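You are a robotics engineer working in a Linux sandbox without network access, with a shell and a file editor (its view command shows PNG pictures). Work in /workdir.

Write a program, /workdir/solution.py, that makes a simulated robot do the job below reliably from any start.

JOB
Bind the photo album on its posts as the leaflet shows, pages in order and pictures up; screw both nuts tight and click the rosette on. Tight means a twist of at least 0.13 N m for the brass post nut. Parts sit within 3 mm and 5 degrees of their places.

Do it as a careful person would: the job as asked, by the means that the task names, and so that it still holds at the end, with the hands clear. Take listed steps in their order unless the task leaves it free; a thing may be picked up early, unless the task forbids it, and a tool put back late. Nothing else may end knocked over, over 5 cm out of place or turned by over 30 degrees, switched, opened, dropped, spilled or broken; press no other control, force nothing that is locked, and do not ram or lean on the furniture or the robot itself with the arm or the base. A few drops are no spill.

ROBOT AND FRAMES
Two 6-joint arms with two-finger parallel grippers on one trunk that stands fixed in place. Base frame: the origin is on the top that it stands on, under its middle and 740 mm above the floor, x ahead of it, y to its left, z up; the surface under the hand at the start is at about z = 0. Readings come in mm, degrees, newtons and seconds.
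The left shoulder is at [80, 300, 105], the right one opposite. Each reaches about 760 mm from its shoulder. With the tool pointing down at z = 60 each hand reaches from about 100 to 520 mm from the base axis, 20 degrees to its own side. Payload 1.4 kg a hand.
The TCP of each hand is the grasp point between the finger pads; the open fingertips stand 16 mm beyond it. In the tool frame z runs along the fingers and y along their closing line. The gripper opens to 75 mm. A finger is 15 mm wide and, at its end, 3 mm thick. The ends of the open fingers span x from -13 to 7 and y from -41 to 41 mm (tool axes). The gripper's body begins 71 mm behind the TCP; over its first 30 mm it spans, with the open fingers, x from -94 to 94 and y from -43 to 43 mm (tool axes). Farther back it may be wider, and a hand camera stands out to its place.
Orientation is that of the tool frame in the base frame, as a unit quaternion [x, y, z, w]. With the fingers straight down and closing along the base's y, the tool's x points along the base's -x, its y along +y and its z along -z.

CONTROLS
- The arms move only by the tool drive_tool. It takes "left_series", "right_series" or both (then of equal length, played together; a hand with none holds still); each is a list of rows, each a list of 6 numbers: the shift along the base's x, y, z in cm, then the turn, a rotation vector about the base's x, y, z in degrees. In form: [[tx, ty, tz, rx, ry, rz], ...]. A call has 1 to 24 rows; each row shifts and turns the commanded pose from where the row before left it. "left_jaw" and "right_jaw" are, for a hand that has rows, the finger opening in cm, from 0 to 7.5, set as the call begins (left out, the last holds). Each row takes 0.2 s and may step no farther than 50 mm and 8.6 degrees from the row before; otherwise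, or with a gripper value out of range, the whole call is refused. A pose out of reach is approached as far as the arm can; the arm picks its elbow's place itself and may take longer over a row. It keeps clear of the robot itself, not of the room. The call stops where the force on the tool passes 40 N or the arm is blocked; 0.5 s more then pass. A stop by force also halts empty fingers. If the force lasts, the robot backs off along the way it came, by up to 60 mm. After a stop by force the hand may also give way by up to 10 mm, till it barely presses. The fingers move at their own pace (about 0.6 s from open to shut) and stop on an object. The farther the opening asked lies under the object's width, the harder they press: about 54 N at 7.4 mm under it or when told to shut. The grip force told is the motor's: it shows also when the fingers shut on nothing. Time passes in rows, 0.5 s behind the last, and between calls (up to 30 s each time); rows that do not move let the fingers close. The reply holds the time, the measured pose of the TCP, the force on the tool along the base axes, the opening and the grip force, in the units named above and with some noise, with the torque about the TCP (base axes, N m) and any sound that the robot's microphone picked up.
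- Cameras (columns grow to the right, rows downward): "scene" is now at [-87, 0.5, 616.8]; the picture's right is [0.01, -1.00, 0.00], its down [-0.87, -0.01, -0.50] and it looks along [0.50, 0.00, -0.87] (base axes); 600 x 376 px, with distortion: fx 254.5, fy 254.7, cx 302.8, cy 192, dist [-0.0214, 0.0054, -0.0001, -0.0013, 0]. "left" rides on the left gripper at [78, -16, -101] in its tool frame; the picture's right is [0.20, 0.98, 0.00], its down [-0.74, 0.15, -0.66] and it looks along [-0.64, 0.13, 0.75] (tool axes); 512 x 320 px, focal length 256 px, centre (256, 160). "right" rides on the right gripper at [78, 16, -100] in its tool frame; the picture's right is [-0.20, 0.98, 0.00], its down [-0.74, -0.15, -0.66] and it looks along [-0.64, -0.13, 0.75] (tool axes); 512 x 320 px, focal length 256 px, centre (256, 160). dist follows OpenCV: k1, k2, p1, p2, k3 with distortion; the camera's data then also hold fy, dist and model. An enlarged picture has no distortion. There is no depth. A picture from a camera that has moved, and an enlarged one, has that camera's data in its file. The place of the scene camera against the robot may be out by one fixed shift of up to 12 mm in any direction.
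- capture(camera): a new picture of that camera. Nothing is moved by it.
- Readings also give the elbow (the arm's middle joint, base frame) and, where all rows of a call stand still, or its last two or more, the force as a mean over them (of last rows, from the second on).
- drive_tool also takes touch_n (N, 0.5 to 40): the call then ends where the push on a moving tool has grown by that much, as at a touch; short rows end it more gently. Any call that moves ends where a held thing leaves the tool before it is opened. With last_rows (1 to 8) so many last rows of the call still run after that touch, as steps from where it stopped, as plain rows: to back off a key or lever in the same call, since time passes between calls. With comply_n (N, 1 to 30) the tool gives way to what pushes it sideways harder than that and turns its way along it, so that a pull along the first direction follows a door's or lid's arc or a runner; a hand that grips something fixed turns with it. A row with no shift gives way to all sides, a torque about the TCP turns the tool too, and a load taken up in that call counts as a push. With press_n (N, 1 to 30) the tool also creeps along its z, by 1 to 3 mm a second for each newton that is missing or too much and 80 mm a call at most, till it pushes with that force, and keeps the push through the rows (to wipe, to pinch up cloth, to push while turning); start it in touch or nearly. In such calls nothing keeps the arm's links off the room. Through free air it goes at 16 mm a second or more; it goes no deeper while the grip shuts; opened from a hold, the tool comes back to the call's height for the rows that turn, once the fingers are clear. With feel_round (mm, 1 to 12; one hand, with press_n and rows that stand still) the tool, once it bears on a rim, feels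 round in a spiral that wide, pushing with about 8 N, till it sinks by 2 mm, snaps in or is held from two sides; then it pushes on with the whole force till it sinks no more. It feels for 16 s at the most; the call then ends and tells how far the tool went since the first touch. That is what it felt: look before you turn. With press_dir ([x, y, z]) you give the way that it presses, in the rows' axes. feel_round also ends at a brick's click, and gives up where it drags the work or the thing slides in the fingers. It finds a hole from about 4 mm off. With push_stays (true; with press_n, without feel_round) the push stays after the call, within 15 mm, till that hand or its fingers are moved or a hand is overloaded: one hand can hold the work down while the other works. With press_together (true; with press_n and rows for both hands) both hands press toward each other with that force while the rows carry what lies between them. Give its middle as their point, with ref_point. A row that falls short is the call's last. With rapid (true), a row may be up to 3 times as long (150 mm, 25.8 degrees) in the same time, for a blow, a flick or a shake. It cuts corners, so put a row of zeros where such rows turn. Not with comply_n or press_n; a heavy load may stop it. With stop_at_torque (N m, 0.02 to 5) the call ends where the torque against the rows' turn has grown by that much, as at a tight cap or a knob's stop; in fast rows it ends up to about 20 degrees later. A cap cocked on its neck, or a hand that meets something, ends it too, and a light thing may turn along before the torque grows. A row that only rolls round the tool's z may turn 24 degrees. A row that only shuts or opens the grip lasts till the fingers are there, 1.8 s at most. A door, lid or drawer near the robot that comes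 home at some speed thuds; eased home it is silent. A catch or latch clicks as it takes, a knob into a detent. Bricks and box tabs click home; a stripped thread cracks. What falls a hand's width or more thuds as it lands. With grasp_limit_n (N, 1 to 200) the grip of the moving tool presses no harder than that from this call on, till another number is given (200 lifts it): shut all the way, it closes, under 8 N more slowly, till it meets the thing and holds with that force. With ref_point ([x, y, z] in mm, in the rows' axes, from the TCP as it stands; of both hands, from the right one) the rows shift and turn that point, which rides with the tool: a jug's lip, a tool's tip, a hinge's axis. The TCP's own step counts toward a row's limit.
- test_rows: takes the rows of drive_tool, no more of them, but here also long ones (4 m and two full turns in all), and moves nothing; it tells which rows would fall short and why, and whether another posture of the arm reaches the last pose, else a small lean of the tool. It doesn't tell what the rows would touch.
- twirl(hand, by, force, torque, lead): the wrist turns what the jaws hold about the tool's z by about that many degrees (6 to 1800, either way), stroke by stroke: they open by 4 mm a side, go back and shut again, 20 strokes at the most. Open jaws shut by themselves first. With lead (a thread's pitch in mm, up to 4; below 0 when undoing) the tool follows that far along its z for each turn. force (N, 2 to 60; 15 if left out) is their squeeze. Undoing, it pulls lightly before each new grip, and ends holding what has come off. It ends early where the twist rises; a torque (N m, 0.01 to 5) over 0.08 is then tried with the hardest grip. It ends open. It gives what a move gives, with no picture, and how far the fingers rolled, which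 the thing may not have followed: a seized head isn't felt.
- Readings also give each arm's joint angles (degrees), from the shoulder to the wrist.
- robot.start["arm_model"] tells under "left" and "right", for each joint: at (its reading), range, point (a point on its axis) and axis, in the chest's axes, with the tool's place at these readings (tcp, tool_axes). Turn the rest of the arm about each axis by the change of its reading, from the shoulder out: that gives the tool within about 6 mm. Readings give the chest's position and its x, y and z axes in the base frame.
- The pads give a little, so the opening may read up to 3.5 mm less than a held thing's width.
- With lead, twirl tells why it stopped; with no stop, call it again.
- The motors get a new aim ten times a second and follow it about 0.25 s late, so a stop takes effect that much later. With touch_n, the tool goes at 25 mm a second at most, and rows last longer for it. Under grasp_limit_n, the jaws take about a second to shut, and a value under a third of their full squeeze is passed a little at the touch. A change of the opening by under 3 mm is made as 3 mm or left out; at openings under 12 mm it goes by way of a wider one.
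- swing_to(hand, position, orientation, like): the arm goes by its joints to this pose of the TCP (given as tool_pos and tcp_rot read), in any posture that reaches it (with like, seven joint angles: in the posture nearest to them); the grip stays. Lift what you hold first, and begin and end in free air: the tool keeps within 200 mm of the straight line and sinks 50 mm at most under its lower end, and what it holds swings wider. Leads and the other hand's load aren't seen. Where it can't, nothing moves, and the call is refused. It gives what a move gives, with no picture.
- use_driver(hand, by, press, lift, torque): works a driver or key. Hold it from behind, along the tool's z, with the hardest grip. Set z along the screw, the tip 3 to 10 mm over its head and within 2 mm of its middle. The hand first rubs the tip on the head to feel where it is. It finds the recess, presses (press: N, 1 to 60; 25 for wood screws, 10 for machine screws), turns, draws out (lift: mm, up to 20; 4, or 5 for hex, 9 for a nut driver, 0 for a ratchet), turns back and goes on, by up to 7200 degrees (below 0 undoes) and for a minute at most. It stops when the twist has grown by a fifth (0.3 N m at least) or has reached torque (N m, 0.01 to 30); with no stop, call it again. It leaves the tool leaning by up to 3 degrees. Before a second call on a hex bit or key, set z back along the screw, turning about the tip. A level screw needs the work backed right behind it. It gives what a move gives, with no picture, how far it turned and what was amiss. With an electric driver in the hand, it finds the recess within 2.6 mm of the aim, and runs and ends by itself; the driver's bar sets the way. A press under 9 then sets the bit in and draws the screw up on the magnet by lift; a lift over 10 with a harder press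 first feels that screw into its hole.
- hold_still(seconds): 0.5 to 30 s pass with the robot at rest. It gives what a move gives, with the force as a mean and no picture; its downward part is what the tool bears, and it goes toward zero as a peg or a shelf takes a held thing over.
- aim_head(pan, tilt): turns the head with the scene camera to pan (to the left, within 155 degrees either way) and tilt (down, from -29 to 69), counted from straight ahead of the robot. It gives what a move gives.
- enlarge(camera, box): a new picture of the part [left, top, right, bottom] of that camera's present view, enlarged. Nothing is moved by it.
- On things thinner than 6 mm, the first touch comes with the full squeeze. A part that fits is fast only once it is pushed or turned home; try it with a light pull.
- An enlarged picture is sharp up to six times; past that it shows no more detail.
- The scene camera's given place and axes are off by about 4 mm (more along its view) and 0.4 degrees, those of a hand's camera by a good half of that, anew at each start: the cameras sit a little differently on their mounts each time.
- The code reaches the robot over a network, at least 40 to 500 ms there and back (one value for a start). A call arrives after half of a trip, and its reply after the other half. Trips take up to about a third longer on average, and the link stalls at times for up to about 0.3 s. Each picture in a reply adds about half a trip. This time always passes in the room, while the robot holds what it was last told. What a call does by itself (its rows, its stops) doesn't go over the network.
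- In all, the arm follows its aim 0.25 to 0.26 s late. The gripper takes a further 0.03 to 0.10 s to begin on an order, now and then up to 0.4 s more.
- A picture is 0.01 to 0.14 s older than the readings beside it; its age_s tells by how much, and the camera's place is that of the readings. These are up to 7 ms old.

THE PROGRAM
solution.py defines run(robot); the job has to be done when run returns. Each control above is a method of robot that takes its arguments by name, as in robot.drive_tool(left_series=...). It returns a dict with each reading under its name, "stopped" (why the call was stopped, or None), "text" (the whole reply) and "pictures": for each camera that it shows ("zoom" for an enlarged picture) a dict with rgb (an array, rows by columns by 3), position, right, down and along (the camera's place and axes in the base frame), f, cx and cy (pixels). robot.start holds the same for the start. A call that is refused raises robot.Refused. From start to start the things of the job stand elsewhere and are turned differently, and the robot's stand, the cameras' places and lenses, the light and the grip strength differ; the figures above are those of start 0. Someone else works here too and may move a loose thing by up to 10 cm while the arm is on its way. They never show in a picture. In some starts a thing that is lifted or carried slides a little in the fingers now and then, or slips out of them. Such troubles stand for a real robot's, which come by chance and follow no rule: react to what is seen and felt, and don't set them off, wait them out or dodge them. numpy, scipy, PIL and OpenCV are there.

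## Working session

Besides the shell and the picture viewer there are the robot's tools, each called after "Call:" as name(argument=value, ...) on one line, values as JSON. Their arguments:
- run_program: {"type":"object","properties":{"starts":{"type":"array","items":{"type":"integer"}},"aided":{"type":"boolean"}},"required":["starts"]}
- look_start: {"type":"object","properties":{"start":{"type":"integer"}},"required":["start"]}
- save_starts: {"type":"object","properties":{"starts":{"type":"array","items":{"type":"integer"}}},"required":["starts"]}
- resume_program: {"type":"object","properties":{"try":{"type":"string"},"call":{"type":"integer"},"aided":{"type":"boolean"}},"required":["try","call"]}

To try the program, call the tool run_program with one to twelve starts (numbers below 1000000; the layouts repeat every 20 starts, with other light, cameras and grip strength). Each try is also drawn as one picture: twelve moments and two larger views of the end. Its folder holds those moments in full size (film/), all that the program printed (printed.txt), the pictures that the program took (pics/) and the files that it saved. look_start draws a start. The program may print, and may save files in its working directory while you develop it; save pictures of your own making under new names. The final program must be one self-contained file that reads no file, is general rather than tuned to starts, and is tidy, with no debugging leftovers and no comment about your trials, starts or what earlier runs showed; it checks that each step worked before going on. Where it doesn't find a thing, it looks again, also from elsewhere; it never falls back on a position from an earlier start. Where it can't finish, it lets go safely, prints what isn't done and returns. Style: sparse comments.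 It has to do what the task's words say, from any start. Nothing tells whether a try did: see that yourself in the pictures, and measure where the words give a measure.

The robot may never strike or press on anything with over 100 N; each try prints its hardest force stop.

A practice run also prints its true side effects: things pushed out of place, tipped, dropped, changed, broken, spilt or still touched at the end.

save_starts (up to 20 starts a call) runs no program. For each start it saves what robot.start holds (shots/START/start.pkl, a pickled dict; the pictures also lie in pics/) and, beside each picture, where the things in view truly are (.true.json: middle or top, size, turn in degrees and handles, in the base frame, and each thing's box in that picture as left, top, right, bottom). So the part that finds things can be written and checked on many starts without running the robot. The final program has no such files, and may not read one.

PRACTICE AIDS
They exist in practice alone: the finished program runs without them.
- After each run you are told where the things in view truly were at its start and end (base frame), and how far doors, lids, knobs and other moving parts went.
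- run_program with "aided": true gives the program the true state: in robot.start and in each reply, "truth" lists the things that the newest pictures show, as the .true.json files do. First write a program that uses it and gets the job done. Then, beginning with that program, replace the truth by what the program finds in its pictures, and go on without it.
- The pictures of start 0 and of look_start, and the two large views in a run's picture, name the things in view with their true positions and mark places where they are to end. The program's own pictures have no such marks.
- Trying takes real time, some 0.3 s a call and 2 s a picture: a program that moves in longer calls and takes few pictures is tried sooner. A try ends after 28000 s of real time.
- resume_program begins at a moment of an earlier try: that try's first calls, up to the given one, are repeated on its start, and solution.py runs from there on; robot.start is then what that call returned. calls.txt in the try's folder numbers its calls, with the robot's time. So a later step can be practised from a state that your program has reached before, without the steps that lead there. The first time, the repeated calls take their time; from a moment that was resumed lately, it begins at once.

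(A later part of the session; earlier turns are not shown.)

```bash
cd /workdir; wc -l src/*.py; cat src/3_arm.py
```

```text
   102 src/1_geom.py
   473 src/2_vision.py
   371 src/3_arm.py
   196 src/4_job.py
   289 src/5_flat.py
   221 src/6_round.py
   256 src/7_fit.py
     6 src/9_run.py
   132 src/dev.py
  2046 total


JOINTS = [0, 1, 3, 4, 5, 6]
APEX = np.array([[2.0, -39.3, 17.0], [2.0, 39.3, 17.0]])
CAMERA = np.vstack([block((55, 100), (-42, 42), (-85, -135)), block((-10,), (-20, 20), (-110, -150))])
TIP = block((-7, 3.5), (0,), (16.5,))
TUCKED = np.radians([0, -15, 112, 66, 90, 0])
HOVER, CRAMPED = 98.0, 145.0


def hover(T):
    return shift(z=HOVER - T[2, 3]) @ T


def fingertips(gap):
    return np.vstack([TIP + (0, y, 0) for y in (-gap / 2, gap / 2)])


def gripper(gap):
    """Convex pieces of a hand, in its tool frame."""
    pieces = []
    for side in (-1, 1):
        h = gap / 2
        knee = np.vstack([block((-30, 5), (h,), (-10,)), block((-28, 3), (h + 9,), (-10,))])
        tip = block((-7, 4), (h, h + 3), (17,))
        root = np.vstack([block((-60, 8), (h,), (-62,)), block((-60,), (h,), (-37,)), block((-60, 3), (h + 29,), (-62, -48))])
        pieces += [np.vstack([knee, tip]) * [1, side, 1], np.vstack([knee, root]) * [1, side, 1]]
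    return pieces + [block((-80, 12), (-50, 50), (-56, -95)), block((-80, -9), (-36, 36), (-95, -190))]


@lru_cache
def skin(gap):
    """Points all over a hand with its camera."""
    t = np.linspace(0, 1, 9)[:, None, None, None]
    pieces = gripper(gap) + [CAMERA, block((-94, 94), (-43, 43), (-71, -101))]
    return np.unique(np.vstack([(piece[:, None] * t + piece * (1 - t)).reshape(-1, 3) for piece in pieces]).round(1), axis=0)


class Arm:
    """One arm, with a model of how its true pose differs from its readings, learnt from its camera.

    The error terms are: joint offsets (6), sag under gravity (6), the place of the arm's foot (6),
    the camera's seat on the hand (6) and the hand's seat on the wrist (3).
    """

    def __init__(self, robot, side):
        self.robot, self.side, self.sign = robot, side, 1 if side == 'left' else -1
        model, chest = robot.start['arm_model'][side], np.array(robot.start['chest position'])
        self.zero, self.limits = np.radians(model['at'])[JOINTS], np.radians(model['range'])[JOINTS]
        self.pivots, self.axes = np.array(model['point'])[JOINTS] + chest, unit(np.array(model['axis'])[JOINTS])
        self.home = pose(model['tcp'] + chest, Rotation.from_matrix(np.array(model['tool_axes']).T).as_matrix())
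        self.errors = np.zeros(27)
        self.doubt = np.diag(np.r_[np.radians([2.5] * 6 + [0, 0.1, 0.1, 0.4, 0.8, 0]), [6, 6, 3], np.radians([0.3] * 3),
                                   [2.0] * 3, np.radians([0.25] * 3), [3.0] * 3] ** 2)
        self.take(robot.start)
        picture = robot.start['pictures'][side]
        self.mount = inv(self.reading) @ picture_pose(picture)
        self.lens = picture['f'], np.array([picture['cx'], picture['cy']]), np.array(picture['rgb'].shape[1::-1])
        self.cast, self.fix, self.origin, self.views = np.zeros(2), np.eye(4), np.zeros(3), 0
        self.load = self.source = None

    def take(self, reply):
        side = self.side
        self.reading = pose(reply[side + '_tool_pos'], Rotation.from_quat(reply[side + '_tcp_rot']).as_matrix())
        self.q = np.radians(reply[side + '_joint angles'])[JOINTS]
        self.gap, self.force = reply[side + '_finger_gap'], np.array(reply[side + '_force'])
        self.twist = reply[side + '_torque'][2]
        return reply

    def chain(self, q):
        T, pivots, axes = np.eye(4), np.zeros((6, 3)), np.zeros((6, 3))
        for i in range(6):
            pivots[i], axes[i] = carry(T, self.pivots[i]), T[:3, :3] @ self.axes[i]
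            R = turn(self.axes[i] * (q[i] - self.zero[i]))
            T = T @ pose(self.pivots[i] - R @ self.pivots[i], R)
        return T @ self.home, pivots, axes

    def warp(self, q, errors=None):
        """What has to be put before a read pose to give the true one."""
        errors = self.errors if errors is None else errors
        T, pivots, axes = self.chain(q)
        centres = np.vstack([(pivots[1:4] + pivots[2:5]) / 2, pivots[5], (2 * pivots[5] + T[:3, 3]) / 3])
        weights = np.array([0.015, 0.010, 0.0045, 0.004, 0.009])
        torque = np.array([(np.cross(UP, centres - pivots[i]) @ axes[i] * weights)[max(i - 1, 0):].sum() for i in range(6)])
        bent = self.chain(q + errors[:6] + errors[6:12] * (torque - [0, 8.5, 5.8, 0, 0, 0]))[0]
        foot = shift(*self.pivots[0])
        return nudge(foot, errors[12:18]) @ inv(foot) @ bent @ shift(*errors[24:27]) @ inv(T)

    def seat(self, errors=None):
        return nudge(self.mount, (self.errors if errors is None else errors)[18:24])

    @property
    def T(self):
        return self.fix @ self.warp(self.q) @ self.reading

    def learn(self, residual, noise):
        """Kalman update of the error terms from a function that gives what a measurement misses by."""
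        r = residual(self.errors)
        J = np.array([(r - residual(self.errors + 1e-4 * e)) / 1e-4 for e in np.eye(len(self.errors))]).T
        gain = self.doubt @ J.T @ np.linalg.inv(J @ self.doubt @ J.T + noise)
        self.errors = self.errors + gain @ r
        self.doubt = self.doubt - gain @ J @ self.doubt
        self.origin = (self.warp(self.zero) @ self.home - self.home)[:3, 3]

    def learn_camera(self, T, cov):
        DBG.log('cam', self.side, 'miss', between(self.warp(self.q) @ self.reading, T @ inv(self.seat())) * [1, 1, 1, 57.3, 57.3, 57.3], 'sd', np.sqrt(np.diag(cov))[:3])  #dbg
        self.learn(lambda e: between(self.warp(self.q, e) @ self.reading @ self.seat(e), T), cov + spread(0.8, 0.2))
        self.fix = T @ inv(self.warp(self.q) @ self.reading @ self.seat())
        self.views += 1

    def learn_fingers(self, views):
        """Finds the open fingertips, which stay put while the background changes, and so the camera's seat."""
        f, centre, _ = self.lens
        light = cv2.resize(np.mean([v.rgb.mean(2) for v in views], 0), None, fx=4, fy=4, interpolation=cv2.INTER_CUBIC)

        def expected(errors):
            q = carry(inv(self.seat(errors)), APEX)
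            return q[:, :2] / q[:, 2:] * f + centre

        tips = []
        for u, v in (expected(np.zeros(27)) * 4).astype(int):
            patch = light[v - 64:v + 80, u - 64:u + 64]
            dark, bright = np.percentile(patch[-30:], 8), np.median(patch[:30])
            count, labels = cv2.connectedComponents((patch < 0.55 * dark + 0.45 * bright).astype(np.uint8))
            rows, columns = np.nonzero(labels == 1 + np.bincount(labels[-1], minlength=count + 1)[1:].argmax())
            if bright < 1.3 * dark or len(rows) < 500 or rows.min() < 4:
                return False
            tips.append([(u - 63.5 + columns[rows < rows.min() + 10].mean()) / 4, (v - 64 + rows.min()) / 4])
        miss = np.array(tips) - expected(np.zeros(27))
        DBG.log('fingers', self.side, miss.ravel())  #dbg
        if np.abs(miss[0] - miss[1]).max() > 7:
            return False
        self.learn(lambda e: (tips - expected(e)).ravel(), np.eye(4) * 0.5 ** 2)
        return True

    def joints(self, T, q):
        """The joint angles near q that give a pose by the arm's plain geometry, or None."""
        for _ in range(30):
            at, pivots, axes = self.chain(q)
            miss = between(at, T) * [1, 1, 1, 200, 200, 200]
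            if np.abs(miss).max() < 0.01:
                return q
            J = np.vstack([np.cross(axes, at[:3, 3] - pivots).T, 200 * axes.T])
            d = np.linalg.solve(J.T @ J + 20 * np.eye(6), J.T @ miss)
            q = np.clip(q + d * min(1, 0.5 / np.abs(d).max()), self.limits[:, 0] - 0.3, self.limits[:, 1] + 0.3)
        return None

    def solve(self, T, seed=None):
        """Joint readings that put the tool truly at T, or None."""
        q = self.facing(T[:3, 3]) if seed is None else seed
        for _ in range(2):
            q = None if q is None else self.joints(inv(self.warp(q)) @ T, q)
        return q

    def facing(self, point):
        q = np.radians([0, 15, 100, 60, 90, 0])
        d = point - self.pivots[0]
        q[0] = np.arctan2(d[1], d[0]) * self.axes[0, 2]
        return q

    def room(self, q):
        """Degrees left to a stretched elbow or a joint limit: of the readings, or the hard one just beyond it."""
        def margin(q, beyond):
            if q is None:
                return -90.0
            return np.degrees(min(np.r_[q - self.limits[:, 0], self.limits[:, 1] - q].min() + beyond, (q[2] - 0.3) / 2))

        room = margin(q, 0)
        if room < 0:
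            return room
        return min(room, margin(self.joints(shift(*-self.origin) @ self.warp(q) @ self.chain(q)[0], q), 0.035))

    def within_reach(self, T):
        """The pose, drawn in toward the arm's foot as far as that is needed."""
        inward = unit((self.pivots[0] - T[:3, 3]) * [1, 1, 0])
        for mm in range(0, 100, 8):
            if self.room(self.solve(shift(*inward * mm) @ T)) > 2.5:
                return shift(*inward * mm) @ T
        return T

    def above(self, T):
        """A pose to hover at over another: within reach, and clear of the arm's own foot."""
        away = (T[:3, 3] - self.pivots[0]) * [1, 1, 0]
        return self.within_reach(shift(*unit(away) * max(0, CRAMPED - np.linalg.norm(away))) @ hover(T))

    def rows(self, poses):
        steps = [between(a, b) for a, b in zip([self.reading] + poses[:-1], poses)]
        return [[float(v) for v in np.r_[d[:3] / 10, np.degrees(d[3:])]] for d in steps]

    def drive(self, rows, jaw=None, **options):
        if jaw is not None:
            options[self.side + '_jaw'] = float(np.clip(jaw, 0, 75)) / 10
            self.load = None
        for i in range(0, len(rows), 24):
            reply = self.take(self.robot.drive_tool(**{self.side + '_series': rows[i:i + 24]}, **options))
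            DBG.reply(self, reply)  #dbg
            if self.load and self.gap < 6:
                lost, self.load = self.load, None
                raise Trouble(f'the {lost.kind} part slipped out of the fingers')
            if reply['stopped'] or 'out of reach' in reply['text']:
                break
        return reply

    def reach(self, readings, jaw=None, **options):
        """Drives through read poses. If something holds the hand up, the command is taken back to where it got."""
        reply = self.drive(self.rows(readings), jaw, **options)
        mm, degrees = apart(self.reading, readings[-1])
        if mm > 7 or degrees > 2.5: DBG.log('short', self.side, mm, degrees, self.force)  #dbg
        if (mm > 16 or degrees > 5) and not reply['stopped'] and 'out of reach' not in reply['text']:
            self.slide(between(readings[-1], self.reading))
            raise Trouble(f'the {self.side} hand is held up')
        return reply

    def rest(self):
        return self.take(self.robot.hold_still(seconds=0.5))

    def jaw(self, opening, **options):
        return self.drive([[0.0] * 6] * 2, opening, **options)

    def grip(self, thing, width):
        """Shuts the fingers on a part and tells by their opening whether they have it."""
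        self.jaw(0, grasp_limit_n=40)
        DBG.log('gripped', thing.kind, self.gap, self.force)  #dbg
        if abs(self.gap + 1 - width) < 4:
            self.load, self.source = thing, self.T
        return self.load is thing

    def release(self):
        self.jaw(self.gap + 16)

    def rise(self):
        if self.T[2, 3] < HOVER - 5:
            self.move(self.above(self.T))

    def set_down(self, T):
        """Lowers what the fingers hold to a tool pose, or till it touches, and leaves it there."""
        self.move(shift(z=14) @ T, pace=20)
        self.move(shift(z=6) @ T, pace=4)
        self.slide(np.r_[0, 0, T[2, 3] - 1.5 - self.T[2, 3], 0, 0, 0], pace=2, touch_n=10)
        DBG.log('set down', between(T, self.T) * DEG, self.force)  #dbg
        self.release()
        self.rest()
        self.rise()

    def put_back(self):
        self.travel(self.above(self.source))
        self.set_down(shift(z=1) @ self.source)

    def follow(self, way, jaw=None, **options):
        """Moves the command through a series of shifts and turns (base axes), each counted from where it stands."""
        back = self.warp(self.q)[:3, :3].T
        steps = np.diff(np.vstack([way, way[-1], way[-1]]), axis=0, prepend=0)
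        return self.drive(np.c_[steps[:, :3] @ back.T / 10, np.degrees(steps[:, 3:] @ back.T)].tolist(), jaw, **options)

    def slide(self, d, pace=15.0, jaw=None, **options):
        n = int(max(1, np.ceil(np.linalg.norm(d[:3]) / pace), np.ceil(np.degrees(np.linalg.norm(d[3:])) / 6)))
        return self.follow(np.outer(np.arange(1, n + 1) / n, d), jaw, **options)

    def sway(self, d, width, phase):
        """Like `slide`, but the last millimetres down are slow and the hand swings through its line to all sides."""
        t = np.arange(1, 23) / 22
        quick, angle = np.minimum(1, 5 * t), 1.5 * np.pi * t + phase
        swing = width * np.sin(11 * np.pi * t)
        return self.follow(np.outer(quick, d) + np.c_[swing * np.cos(angle), swing * np.sin(angle), 6.5 * (quick - t), np.zeros((22, 3))])

    def move(self, T, pace=15.0, jaw=None, within=None, **options):
        """Takes the tool straight to a true pose; with `within`, corrects till it rests that near."""
        for _ in range(1 if within is None else 4):
            goal = inv(self.fix) @ T
            q = self.solve(goal, self.q)
            if q is None:
                raise Trouble('a pose is out of reach')
            d = between(self.reading, inv(self.warp(q)) @ goal)
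            n = int(max(1, np.ceil(np.linalg.norm(d[:3]) / pace), np.ceil(np.degrees(np.linalg.norm(d[3:])) / 6)))
            reply = self.reach([nudge(self.reading, d * min(1, (i + 1) / n)) for i in range(n + 1)], jaw, **options)
            mm, degrees = apart(self.T, T)
            if reply['stopped'] or within is None or (mm < within and degrees < within) or self.force[2] > 12:
                break
        return reply

    def trace(self, poses, jaw=None, catch_up=True, **options):
        """Takes the tool through true poses; without `catch_up` only by their steps, as suits a hand that is held."""
        q, readings = self.q, []
        for T in poses:
            q = self.solve(inv(self.fix) @ T, q)
            if q is None:
                raise Trouble('a pose is out of reach')
            readings.append(inv(self.warp(q)) @ inv(self.fix) @ T)
        rows = np.array(self.rows(readings))
        return self.drive((rows[1:] + catch_up * rows[0] / len(rows[1:])).tolist(), jaw, **options)

    def path(self, q):
        qs = [self.q + (q - self.q) * t for t in np.linspace(0, 1, 200)]
        poses = [self.chain(k)[0] for k in qs]
        cost = np.cumsum([0] + [max(mm / 38, degrees / 7) for mm, degrees in map(apart, poses[:-1], poses[1:])])
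        n = int(np.ceil(cost[-1])) + 1
        marks = np.r_[0.5, np.ones(n - 2), 0.5].cumsum() / (n - 1) if n > 2 else np.arange(1, n + 1) / n
        low = min(poses[0][2, 3], poses[-1][2, 3])
        poses = [self.chain(self.q + (q - self.q) * t)[0] for t in np.interp(marks * cost[-1], cost, np.linspace(0, 1, 200))]
        return [shift(z=max(0, low - T[2, 3])) @ T for T in poses]

    def allows(self, poses):
        """Asks the robot whether the tool gets to the first pose and on through the others without meeting it."""
        qs = [self.solve(T) for T in poses]
        if any(q is None for q in qs):
            return False
        way = self.path(qs[0])
        way = way[::-1][::len(way) // 12 + 1][::-1] + [self.chain(q)[0] for q in qs[1:]]
        try:
            return 'fall short' not in self.robot.test_rows(**{self.side + '_series': self.rows(way)})['text']
        except self.robot.Refused:
            return False

    def sweep(self, q, jaw=None):
        """Takes the joints evenly to these readings."""
        self.fix = np.eye(4)
        for _ in range(3):
            reply = self.reach(self.path(q), jaw)
            if reply['stopped']:
                raise Trouble(f'the {self.side} arm was stopped on its way: {reply["stopped"]}')
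            if apart(self.reading, self.chain(q)[0])[0] < 15 and np.abs(self.q - q).max() < 0.1:
                return
        raise Trouble(f'the {self.side} arm does not get where it should')

    def travel(self, T, jaw=None):
        q = self.solve(T)
        if self.room(q) < 0:
            raise Trouble('a pose is out of reach')
        if self.outward() > 40 and self.outward(q) < 30:
            self.park(20)
        self.sweep(q, jaw)

    def outward(self, q=None):
        return np.degrees((self.q if q is None else q)[0]) * self.axes[0, 2] * self.sign

    def park(self, degrees=20):
        """Folds the arm over its foot, turned outward."""
        q = TUCKED.copy()
        q[0] = np.radians(degrees) * self.axes[0, 2] * self.sign
        if np.abs(self.q - q).max() < 0.05:
            return
        if np.abs(self.q - q)[1:3].max() > 0.3 and degrees > self.outward() + 25:
            self.sweep(np.r_[self.q[0] + (q[0] - self.q[0]) * 0.2, q[1:]])
        self.sweep(q)

    def look(self, points=None, most=4.0):
        """A view from this hand's camera, enlarged on the points if there are any."""
        if points is None:
            picture = self.robot.capture(camera=self.side)['pictures'][self.side]
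        else:
            box = frame(self.T @ self.seat(), *self.lens, points, most)
            picture = self.robot.enlarge(camera=self.side, box=box)['pictures']['zoom']
        self.reading = picture_pose(picture) @ inv(self.mount)
        view = View(picture, Thing('camera', self.T @ self.seat()), self.cast)
        self.mask(view, 2 if points is None else 4)
        return view

    def mask(self, view, margin=4):
        T = self.T
        foreign = np.linalg.norm(view.camera.p - carry(T, self.mount[:3, 3])) > 40
        for piece in gripper(self.gap) + [CAMERA] * int(foreign):
            view.hide(carry(T, piece), margin)

    def aimed(self, point, azimuth, elevation, distance):
        """The tool pose whose camera looks at a point from that side."""
        seat = self.seat()
        x, _, z = seat[:3, 2]
        tilt = np.degrees(np.arcsin(min(1, np.sin(np.radians(elevation)) / np.hypot(x, z))) - np.arctan2(z, -x))
        axis = (pointing(0, tilt) @ seat)[:3, 2]
        T = pointing(azimuth + 180 - np.degrees(np.arctan2(axis[1], axis[0])), tilt)
        return shift(*(point - carry(T @ seat, (0, 0, distance)))) @ T
```

```bash
cd /workdir; cat src/6_round.py
```

```text
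STEEPEST = 38.0


class Handler(Stacker):
    """Finds the nuts and the rosette, and regrips them on the mat till they sit upright in the fingers."""

    def leans(self, kind, point):
        """The angles that a round part can rest at: any at the mat's edge or next to something, else only a few."""
        ring = np.array(point) + lathe([(4, 0), (9, 0), (14, 0)], n=12)
        if np.ptp(self.heights(*self.rounds)[tuple(self.cells(ring).T)]) > 1:
            return range(20, 170, 14)
        return (48, 90) if kind == 'nut' else (90,)

    def screen(self, view, point=None):
        """Hides the album and the flat parts in a view; with a point, only those nearer than that."""
        for thing in self.loose + self.stack + self.fitted:
            if point is None or np.linalg.norm(thing.p - view.camera.p) < np.linalg.norm(point - view.camera.p):
                view.hide(thing.points(), 1)
        return view

    def note_rounds(self, view, kinds, closer):
        """Adds the round parts that show in a view; `closer` gives an enlarged view of a point."""
        corners = carry(self.board, block((-340, 200), (-300, 300), (0,)))
        for kind in kinds:
            for point in spot_round(view, kind, *list(zip(corners.min(0), corners.max(0)))[:2]):
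                x, y, _ = carry(inv(self.board), point)
                if x < BOARD[0][1] and abs(y) < 300 and all(np.linalg.norm((middle(t) - point)[:2]) > 16 for t in self.rounds):
                    near = self.screen(closer(point + block(*[(-32, 32)] * 3)), point)
                    thing = read_round(kind, [near], point, self.leans(kind, point))
                    if thing is not None:
                        thing.views = [near]
                        self.rounds.append(self.grounded(thing, near))

    def grounded(self, thing, view):
        """Slides a part along the line of sight till it rests on the mat or the table."""
        floor = MAT if self.inside_mat(middle(thing)) > (-5 if lean(thing.T) % 180 < 5 else 8) else TABLE
        ray = middle(thing) - view.camera.p
        low = carry(thing.T, lathe([(RADIUS[thing.kind], 0)]))[:, 2].min() if thing.kind == 'rosette' else np.inf
        thing.T = shift(*ray * (floor - min(low, thing.points()[:, 2].min())) / ray[2]) @ thing.T
        return thing

    def lacking(self):
        have = [t.kind for t in self.rounds + self.fitted]
        return [kind for kind, count in (('nut', 2), ('rosette', 1)) if have.count(kind) < count]

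    def scan(self):
        """Looks for the missing round parts with the scene camera."""
        for xs, ys in ((a, b) for a in ((-340, -60), (-100, 210)) for b in ((-300, 20), (-20, 300))):
            if self.lacking():
                view = self.screen(self.head.look(carry(self.board, block(xs, ys, (14,)))))
                self.note_rounds(view, self.lacking(), self.head.look)

    def search(self, kind):
        """A round part of that kind: a known one, else one found with the arms folded away or by a hand's camera."""
        def known():
            return next((t for t in self.rounds if t.kind == kind), None)

        for degrees in (20, 80):
            if known() is None:
                for arm in self.arms:
                    arm.park(degrees)
                self.scan()
        for arm in sorted(self.arms, key=lambda a: np.linalg.norm(a.pivots[0] - self.posts.p)):
            poses = [shift(*arm.pivots[0, :2], 150) @ spin(z=arm.sign * a) @ shift(x=230) @ pointing(arm.sign * roll)
                     for a, roll in ((10, 105), (40, -105), (100, -105), (-30, -105))]
            poses += [arm.within_reach(self.board @ shift(x, arm.sign * y, 140) @ pointing(-arm.sign * 45, 0)) for x, y in ((30, 0), (40, 160))]
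            for T in poses:
                if known() is None and arm.room(arm.solve(T)) > 1:
                    self.other(arm).park()
                    arm.travel(T, 75)
                    self.note_rounds(self.screen(arm.look()), [kind], arm.look)
        if known() is None:
            raise Trouble(f'no {kind} is to be seen')
        return known()

    def grip_pose(self, thing, yaw, tilt, roll):
        """The tool pose that has the finger pads on a round part's rim, the tips just off the floor."""
        R, w, centre = spin(z=yaw) @ spin(x=roll) @ pointing(0, tilt), abs(tilt) / 45, middle(thing)
        corner = min(carry(R, TIP), key=lambda c: c[2])
        anchor = carry(R, (-1.5, 0, FINGERTIP)) * (1 - w) + corner * w
        height = max(centre[2] - 6 - w, thing.points()[:, 2].min() + (2.5 if thing.kind == 'nut' else 0.5))
        return shift(*(centre - anchor)[:2], height - corner[2]) @ R

    def righting(self, axis, tilt):
        """The tilt at which to set down a part with this axis in the tool's frame, and how many grips then remain."""
        def outcome(t):
            angle = np.degrees(np.arccos(np.clip(carry(pointing(0, t), axis)[2], -1, 1)))
            left = 1 + angle / 40 if angle < 24 else 2 + abs(angle - 90) / 40 if 72 < angle < 108 else 3 if angle > 172 else 9
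            return left + abs(t) / 400, t

        return min(outcome(t) for t in np.r_[tilt, np.linspace(-STEEPEST, STEEPEST, 39)])

    def set_down_pose(self, thing, arm, T, tilt, upright, user):
        """Where on the bare mat an arm that grips a part at T can set it down at a tilt, and go on from there."""
        plan, hand, hold = self.heights(thing), skin(2 * RADIUS[thing.kind] + 16), inv(T) @ thing.T
        choices = []
        for spot in carry(self.board, block((-125, -90), (-100, -50, 0, 50, 100), (MAT,))):
            if plan[tuple(self.cells(spot + lathe([(0, 0), (14, 0), (28, 0)], n=12)).T)].max() > MAT + 1:
                continue
            if user.room(user.solve(shift(*spot[:2], 40) @ pointing(np.degrees(user.facing(spot)[0] * user.axes[0, 2])))) < 3:
                continue
            for yaw in range(-120, 121, 30):
                poses = []
                for t in (tilt,) if upright else (tilt, -STEEPEST, STEEPEST):
                    held = Thing(thing.kind, pointing(yaw, t) @ hold)
                    low = min(held.points()[:, 2].min() - 2 * (thing.kind == 'rosette'), carry(pointing(yaw, t), TIP)[:, 2].min() - 1.5)
                    poses.append(shift(*(spot - middle(held))[:2], MAT - low) @ pointing(yaw, t))
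                if min(self.clearance(plan, P, hand) for P in poses) > 0:
                    room = min(arm.room(arm.solve(Q)) for P in poses for Q in (P, hover(P)))
                    choices.append((min(room, 15) + min(np.linalg.norm((spot - arm.pivots[0])[:2]), 300) / 30 - 99 * (room < 2), poses))
        for score, poses in sorted(choices, key=lambda c: -c[0])[:6]:
            if score > 0 and arm.allows([hover(poses[0]), poses[0]] + [Q for P in poses[1:] for Q in (hover(P), P)]):
                return poses[0]
        return None

    def ways(self, thing, user):
        """Grips on a round part, best first, as (arm, angles, rise, tilt to set it down at or None, ends upright)."""
        axis, plan, hand = thing.T[:3, 2], self.heights(thing), skin(2 * RADIUS[thing.kind] + 16)
        if abs(axis[2]) < 0.99:
            yaws = np.degrees(np.arctan2(axis[1], axis[0])) + np.array([0, 180])
        else:
            yaws = np.arange(0, 360, 15) if thing.kind == 'nut' else heading(thing.T) + np.arange(15, 360, 30)
        cramped = min(np.linalg.norm((thing.p - arm.pivots[0])[:2]) for arm in self.arms) < CRAMPED
        choices = []
        for yaw, tilt, roll in product(yaws, (0, -12, 12, -22, 22, -30, 30, -STEEPEST, STEEPEST), (0, -10, 10) if cramped else (0,)):
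            T = self.grip_pose(thing, yaw, tilt, roll)
            rise = max(0, 0.5 - self.clearance(plan, T, hand))
            if rise > (7 if thing.kind == 'nut' or axis[2] < 0.99 else 5):
                continue
            left, after = self.righting(axis @ T[:3, :3], tilt)
            for arm in self.arms:
                room = arm.room(arm.solve(T))
                room = min(room, arm.room(arm.solve(arm.above(T)))) if room > 1 else room
                final = arm is user and tilt == roll == 0 and axis[2] > 0.999 and rise < (1.5 if thing.kind == 'nut' else 1)
                cost = (0 if final else left) + rise / 8 + max(0, rise - 3) + abs(tilt) / 150 - min(room, 20) / 50
                if room > 1:
                    choices.append((cost, (arm, (yaw, tilt, roll), rise, None if final else after, left < 1.9)))
        return [way for _, way in sorted(choices, key=lambda c: c[0])]

    def plan_round(self, thing, user):
        """The best of those grips that the robot's own body leaves room for, with the pose to set the part down at."""
        ways = self.ways(thing, user)[:300]
        for spare, (arm, angles, rise, after, upright) in product((7, 0), ways):
            T = shift(z=rise) @ self.grip_pose(thing, *angles)
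            self.other(arm).park()
            if arm.allows([arm.above(T), shift(z=25) @ T, T, shift(*spare * unit((arm.pivots[0] - thing.p) * [1, 1, 0] - 60 * UP)) @ T]):
                down = None if after is None else self.set_down_pose(thing, arm, T, after, upright, user)
                DBG.log('plan', thing.kind, middle(thing), thing.T[:3, 2], arm.side, angles, rise, after, spare, down is None or (down[:3, 3], heading(down) + 180))  #dbg
                if after is None or down is not None:
                    return arm, angles, rise, down
        raise Trouble(f'the {thing.kind} cannot be gripped where it lies')

    def look_again(self, arm, thing):
        """Measures a round part with a hand's camera; false if it lies otherwise than thought, or is gone."""
        was, axis = middle(thing), thing.T[:3, 2]
        view = self.screen(arm.look(was + block(*[(-36, 36)] * 3)), was)
        if not view.sees(was + block(*[(-5, 5)] * 3)).any():
            return True
        spots = spot_round(view, thing.kind, was[0] + np.array([-14, 14]), was[1] + np.array([-14, 14]), was[2])
        spot = min(spots, key=lambda p: np.linalg.norm(p - was), default=was)
        if np.linalg.norm(spot - was) > 12:
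            thing.views = []
        found = read_round(thing.kind, thing.views[-3:] + [view], spot, self.leans(thing.kind, spot))
        if found is None:
            self.rounds.remove(thing)
            return False
        thing.T, thing.views = found.T, thing.views + [view]
        return thing.T[:3, 2] @ axis > 0.98 and np.linalg.norm(middle(thing) - was) < 14

    def holds(self, arm, thing):
        """Checks by the opening and the hand's camera that a round part is in the fingers, and notes where."""
        thing.T = arm.T @ self.hold
        view = arm.look(middle(thing) + block(*[(-30, 30)] * 3))
        fit = Fit([view], [thing], {thing: spread(2, 2)}, (4, 2, 1))
        DBG.log('holds', arm.gap, carry(inv(arm.T), middle(thing)), between(arm.T @ self.hold, thing.T) * DEG, fit.count())  #dbg
        self.hold = inv(arm.T) @ thing.T
        return abs(arm.gap + 1 - 2 * RADIUS[thing.kind]) < 4 and fit.holds(hits=8, share=0.25)

    def fetch(self, kind, user):
        """Ends with a nut or the rosette upright in the fingers of that arm, clear of everything."""
        for _ in range(14):
            thing = self.search(kind)
            arm, angles, rise, down = self.plan_round(thing, user)

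            def grip():
                return shift(z=rise) @ self.grip_pose(thing, *angles)

            arm.travel(arm.above(grip()), 75)
            if angles[1] > -25 and not self.look_again(arm, thing):
                continue
            arm.move(shift(z=24) @ grip(), jaw=2 * RADIUS[kind] + 16, pace=20)
            if not self.look_again(arm, thing):
                arm.rise()
                continue
            arm.move(shift(z=8) @ grip(), pace=8)
            arm.move(grip(), pace=4, within=1.0)
            DBG.log('at grip', between(grip(), arm.T) * DEG, arm.force)  #dbg
            self.rounds.remove(thing)
            if not arm.grip(thing, 2 * RADIUS[kind]):
                arm.jaw(2 * RADIUS[kind] + 16)
                arm.rise()
                continue
            self.hold = inv(arm.T) @ thing.T
            self.hold = shift(y=-carry(self.hold, (0, 0, 9))[1]) @ self.hold
            arm.slide(np.r_[0, 0, 20, 0, 0, 0], pace=10)
            arm.move(arm.above(arm.T), pace=20)
            if not self.holds(arm, thing):
                arm.put_back()
                continue
            if down is None:
                return thing
            arm.travel(hover(down))
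            self.locate(arm, arm.look())
            arm.set_down(down)
            thing.T = down @ self.hold
            arm.park()
            self.note_rounds(self.screen(self.head.look(middle(thing) + block((-70, 70), (-70, 70), (0,)))), [kind], self.head.look)
            self.rounds.sort(key=lambda t: np.linalg.norm(t.p - thing.p))
        raise Trouble(f'the {kind} was not got into the fingers')
```

```bash
cd /workdir; cat src/4_job.py
```

```text
LYING = spread((8, 8, 0.05), (0.02, 0.02, 6))
BOARD = ((-154, 208), (-282, 282))


def around(thing, margin):
    points = thing.points()
    return block(*zip(points.min(0) - margin, points.max(0) + margin))


class Job:
    def __init__(self, robot):
        self.robot, self.head = robot, Head(robot)
        self.arms = [Arm(robot, 'left'), Arm(robot, 'right')]
        self.loose, self.stack, self.rounds, self.fitted = [], [], [], []
        self.back = self.posts = self.board = self.fixtures = None
        self.hold = self.eye = self.placer = self.berth = None
        self.disturbed, self.done = False, 0

    def other(self, arm):
        return self.arms[1 - self.arms.index(arm)]

    def landmarks(self):
        return self.loose + [self.stack[-1] if self.stack else self.back, self.posts]

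    def inside_mat(self, point):
        """How far inside the mat's edge a point lies."""
        x, y, _ = carry(inv(self.board), point)
        return min(x - BOARD[0][0], BOARD[0][1] - x, y - BOARD[1][0], BOARD[1][1] - y)

    def heights(self, *without):
        """A plan of how high things stand on and round the board, in cells of 2 mm, each thing with a margin."""
        things = [t for t in self.loose + self.stack + self.rounds + self.fitted + [self.posts] if t not in without]
        plan = np.zeros((500, 700), np.float32)
        for points in sorted(self.fixtures + [carry(t.T, p) for t in things for _, p in t.shapes], key=lambda p: p[:, 2].max()):
            hull = cv2.convexHull(self.cells(points)[:, ::-1].copy())
            cv2.fillConvexPoly(plan, hull, points[:, 2].max())
            cv2.polylines(plan, [hull], True, points[:, 2].max(), 2)
        x, y = np.mgrid[-500:500:2, -700:700:2]
        leaflet, neighbours = 1.6 * (x - BOARD[0][1]) + 5, 45.0 * (np.abs(y) > BOARD[1][1] + 30)
        return np.maximum(plan, np.maximum(leaflet, neighbours))

    def cells(self, points):
        return np.clip(carry(inv(self.board), points)[:, :2] / 2 + (250, 350), 0, (499, 699)).round().astype(np.int32)

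    def clearance(self, plan, T, hand):
        """By how much the points of a hand stay over the plan; its body is given more room than its fingers."""
        points = carry(T, hand)
        return (points[:, 2] - plan[tuple(self.cells(points).T)] - (2 + np.abs(hand[:, 0]) / 14) * (hand[:, 2] < -20)).min()

    def confirm(self, thing, views, play=spread((8, 8, 8), (0.5, 0.5, 6))):
        """Fits a rough find in an enlarged scene picture and tells whether it is what it seemed."""
        view = next((v for v in views if v.sees(around(thing, 6)).all()), None)
        if view is None:
            view = self.head.look(around(thing, 12))
            views.append(view)
        fit = Fit([view], [thing], {thing: play}, (6, 3, 1.5, 1))
        DBG.log('confirm', thing.kind, thing.p, heading(thing.T), fit.count(), fit.edges[0].holes)  #dbg
        return fit.holds(share=0.55) and (thing.kind == 'back' or max(fit.edges[0].holes, default=0) > 0.4)

    def lay(self, thing, z):
        """Slides a flat part along the scene camera's line of sight till it lies level at that height."""
        eye = self.head.camera.p
        thing.T = shift(*(eye + (thing.p - eye) * (z - eye[2]) / (thing.p[2] - eye[2]))) @ spin(z=heading(thing.T))

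    def survey(self):
        """Finds the album and the flat parts, and corrects the scene camera by their known sizes."""
        for arm in self.arms:
            arm.park(80)
        for pan in (12, 35, -15):
            self.head.aim(pan, 55)
            xs, ys = (150, 560), (-330 + 8 * (pan - 12), 600 + 8 * (pan - 12))
            wide = self.head.look(block(xs, ys, (MAT,)))
            self.head.cast[:] = colour_cast(wide, xs, ys)
            views, self.loose = [], []
            self.back = next((t for t in spot_flat(wide, 'back', xs, ys, MAT, 4) if self.has_posts(t, views)), None)
            if self.back is None:
                continue
            xs, ys = self.back.p[0] + np.array([-220, 200]), self.back.p[1] + np.array([-300, 300])
            wide = self.head.look(block(xs, ys, (MAT,)))
            for kind in sorted(set(LEAFLET)):
                for thing in spot_flat(wide, kind, xs, ys, RAILS, LEAFLET.count(kind) + 3):
                    wanted = sum(t.kind == kind for t in self.loose) < LEAFLET.count(kind)
                    if wanted and np.linalg.norm(thing.p - self.back.p) > 40 and self.confirm(thing, views):
                        self.loose.append(thing)
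            if len(self.loose) >= 6:
                break
        else:
            raise Trouble('the album and its parts were not found')
        things = self.loose + [self.back]
        for thing in things:
            self.lay(thing, MAT if thing is self.back else RAILS)
        was = self.head.camera.T  #dbg
        Fit(views, things, {self.head.camera: spread((0.1, 0.1, 10), (0.5, 0.5, 0.01)), **{t: LYING for t in things}}, (3, 2, 1, 1))
        self.posts = Thing('posts', self.back.T.copy())
        self.board = shift(z=-self.back.p[2]) @ level(self.back.T)
        self.fixtures = [carry(self.board, block(*BOARD, (MAT,))), carry(self.board, block((-37, 37), (-84, 84), (RAILS,)))]
        if len(self.loose) < len(LEAFLET):
            self.review()
        for thing in (t for t in self.loose if not t.astray):
            w = max(15, half_width(thing.kind) - 3)
            self.fixtures += [carry(thing.T, block((-w, w), (y - 4, y + 4), (0,))) for y in (-44, 44)]
        DBG.log('head', between(was, self.head.camera.T) * [1, 1, 1, 57.3, 57.3, 57.3], 'cast', self.head.cast)  #dbg
        for t in things + [self.posts]: DBG.log(t.kind, t.p, heading(t.T))  #dbg

    def review(self):
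        """Checks that the loose flat parts still lie where they did, and looks for those that are missing."""
        wanted = LEAFLET[len(self.stack):]
        xs, ys = self.back.p[0] + np.array([-260, 210]), self.back.p[1] + np.array([-340, 340])
        for degrees in (80, 20):
            for arm in self.arms:
                arm.park(degrees)
            views = []
            self.loose = [t for t in self.loose if not t.astray and self.confirm(t, views, spread((1, 1, 0.05), (0.02, 0.02, 1)))]
            wide = self.head.look(block(xs, ys, (MAT,)))
            for kind in sorted(set(wanted)):
                for thing in (t for z in (RAILS, MAT + 40) for t in spot_flat(wide, kind, xs, ys, z, 8)):
                    same = [t for t in self.loose if t.kind == kind]
                    if len(same) >= wanted.count(kind):
                        break
                    if self.confirm(thing, views, spread((10, 10, 15), (8, 8, 6))):
                        if all(np.linalg.norm((thing.p - t.p)[:2]) > 8 for t in same + [t for t in self.stack + [self.back] if HUES[t.kind] == HUES[kind]]):
                            thing.astray = lean(thing.T) > 3 or abs(thing.p[2] - RAILS) > 4
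                            if not thing.astray:
                                self.lay(thing, RAILS)
                            self.loose.append(thing)
                            DBG.log('astray', kind, thing.p, heading(thing.T), lean(thing.T), DBG.truth(self.robot, kind))  #dbg
            if len(self.loose) == len(wanted):
                return

    def has_posts(self, back, views):
        if not self.confirm(back, views):
            return False
        view = self.head.look(around(Thing('posts', back.T), 25))
        brass = likeness(view.colours(view.rgb), 'posts').astype(np.float32)
        near = block(np.arange(-3, 4), np.arange(-3, 4), POST_TOP - np.arange(2, 9)).reshape(49, 7, 3)
        for T in (back.T, back.T @ spin(z=180)):
            DBG.log('brass', [view.sample(brass, view.project(carry(T, near + (x, y, 0)))[0]).mean(1).max() for x, y in POSTS])  #dbg
            if all(view.sample(brass, view.project(carry(T, near + (x, y, 0)))[0]).mean(1).max() > 0.5 for x, y in POSTS):
                back.T = T
                return True
        return False

    def unslip(self, view, things):
        """The parts lie parallel, so a camera's fit can slip along them; this tries other places on that line."""
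        first, found = view.camera.T, []
        for y in (0, 12, -12, 24, -24, 36, -36):
            view.camera.T = shift(*self.board[:3, 1] * y) @ first
            hits, share = Fit([view], things, {view.camera: spread(10, 3)}, (7, 3, 1.5)).count()
            found.append((hits, view.camera.T))
            if share > 0.72 or hits < 60:
                break
        view.camera.T = max(found, key=lambda f: f[0])[1]

    def locate(self, arm, view, without=None):
        """Finds the true pose of a hand's camera from the things in its view, and lets the arm learn from it."""
        things = [t for t in self.landmarks() if t is not without]
        camera, guess = view.camera, view.camera.T
        for search in ([9, 13] if arm.views == 0 else [0, 4]):
            camera.T = guess
            if search:
                swing_camera(view, things, search)
            rough = search or arm.views < 4
            if rough:
                Fit([view], things, {camera: spread(10, 3)}, (10, 6, 3))
            if arm.views < 4:
                self.unslip(view, things)
            fit = Fit([view], things, {camera: spread(5, 1.5) if rough else spread(2, 0.5)})
            DBG.log('locate', arm.side, search, fit.count())  #dbg
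            if fit.holds(hits=100, share=0.45 if arm.views else 0.62):
                arm.learn_camera(camera.T, fit.covariance(camera))
                return True
        camera.T = guess
        return False

    def calibrate(self, arm):
        self.other(arm).park()
        views = []
        for x, y, yaw, tilt in ((0, 150, 90, -10), (-20, 90, 50, 0), (-60, 200, 10, -20), (10, 130, 105, 5), (-90, 100, 60, -30), (40, 160, 90, -25)):
            y = arm.sign * np.clip(arm.sign * self.back.p[1] + y, 10, 400)
            T = shift(self.back.p[0] + x, y, 135) @ pointing(-arm.sign * yaw, tilt)
            for _ in range(4):
                if arm.room(arm.solve(T)) > 3:
                    arm.travel(T, 75)
                    view = arm.look()
                    if not views:
                        arm.cast[:] = colour_cast(view, self.back.p[0] + np.array([-150, 180]), self.back.p[1] + np.array([-270, 270]))
                    self.locate(arm, view)
                    views.append(view)
                    break
                T = shift(-25, 0, -5) @ T
        if arm.views < 2:
            raise Trouble(f'the {arm.side} hand camera does not recognise the board')
        arm.learn_fingers(views)
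        DBG.log('errors', arm.side, np.degrees(arm.errors[:6]), arm.errors[12:15], arm.errors[18:21], arm.errors[24:], 'cast', arm.cast)  #dbg
```

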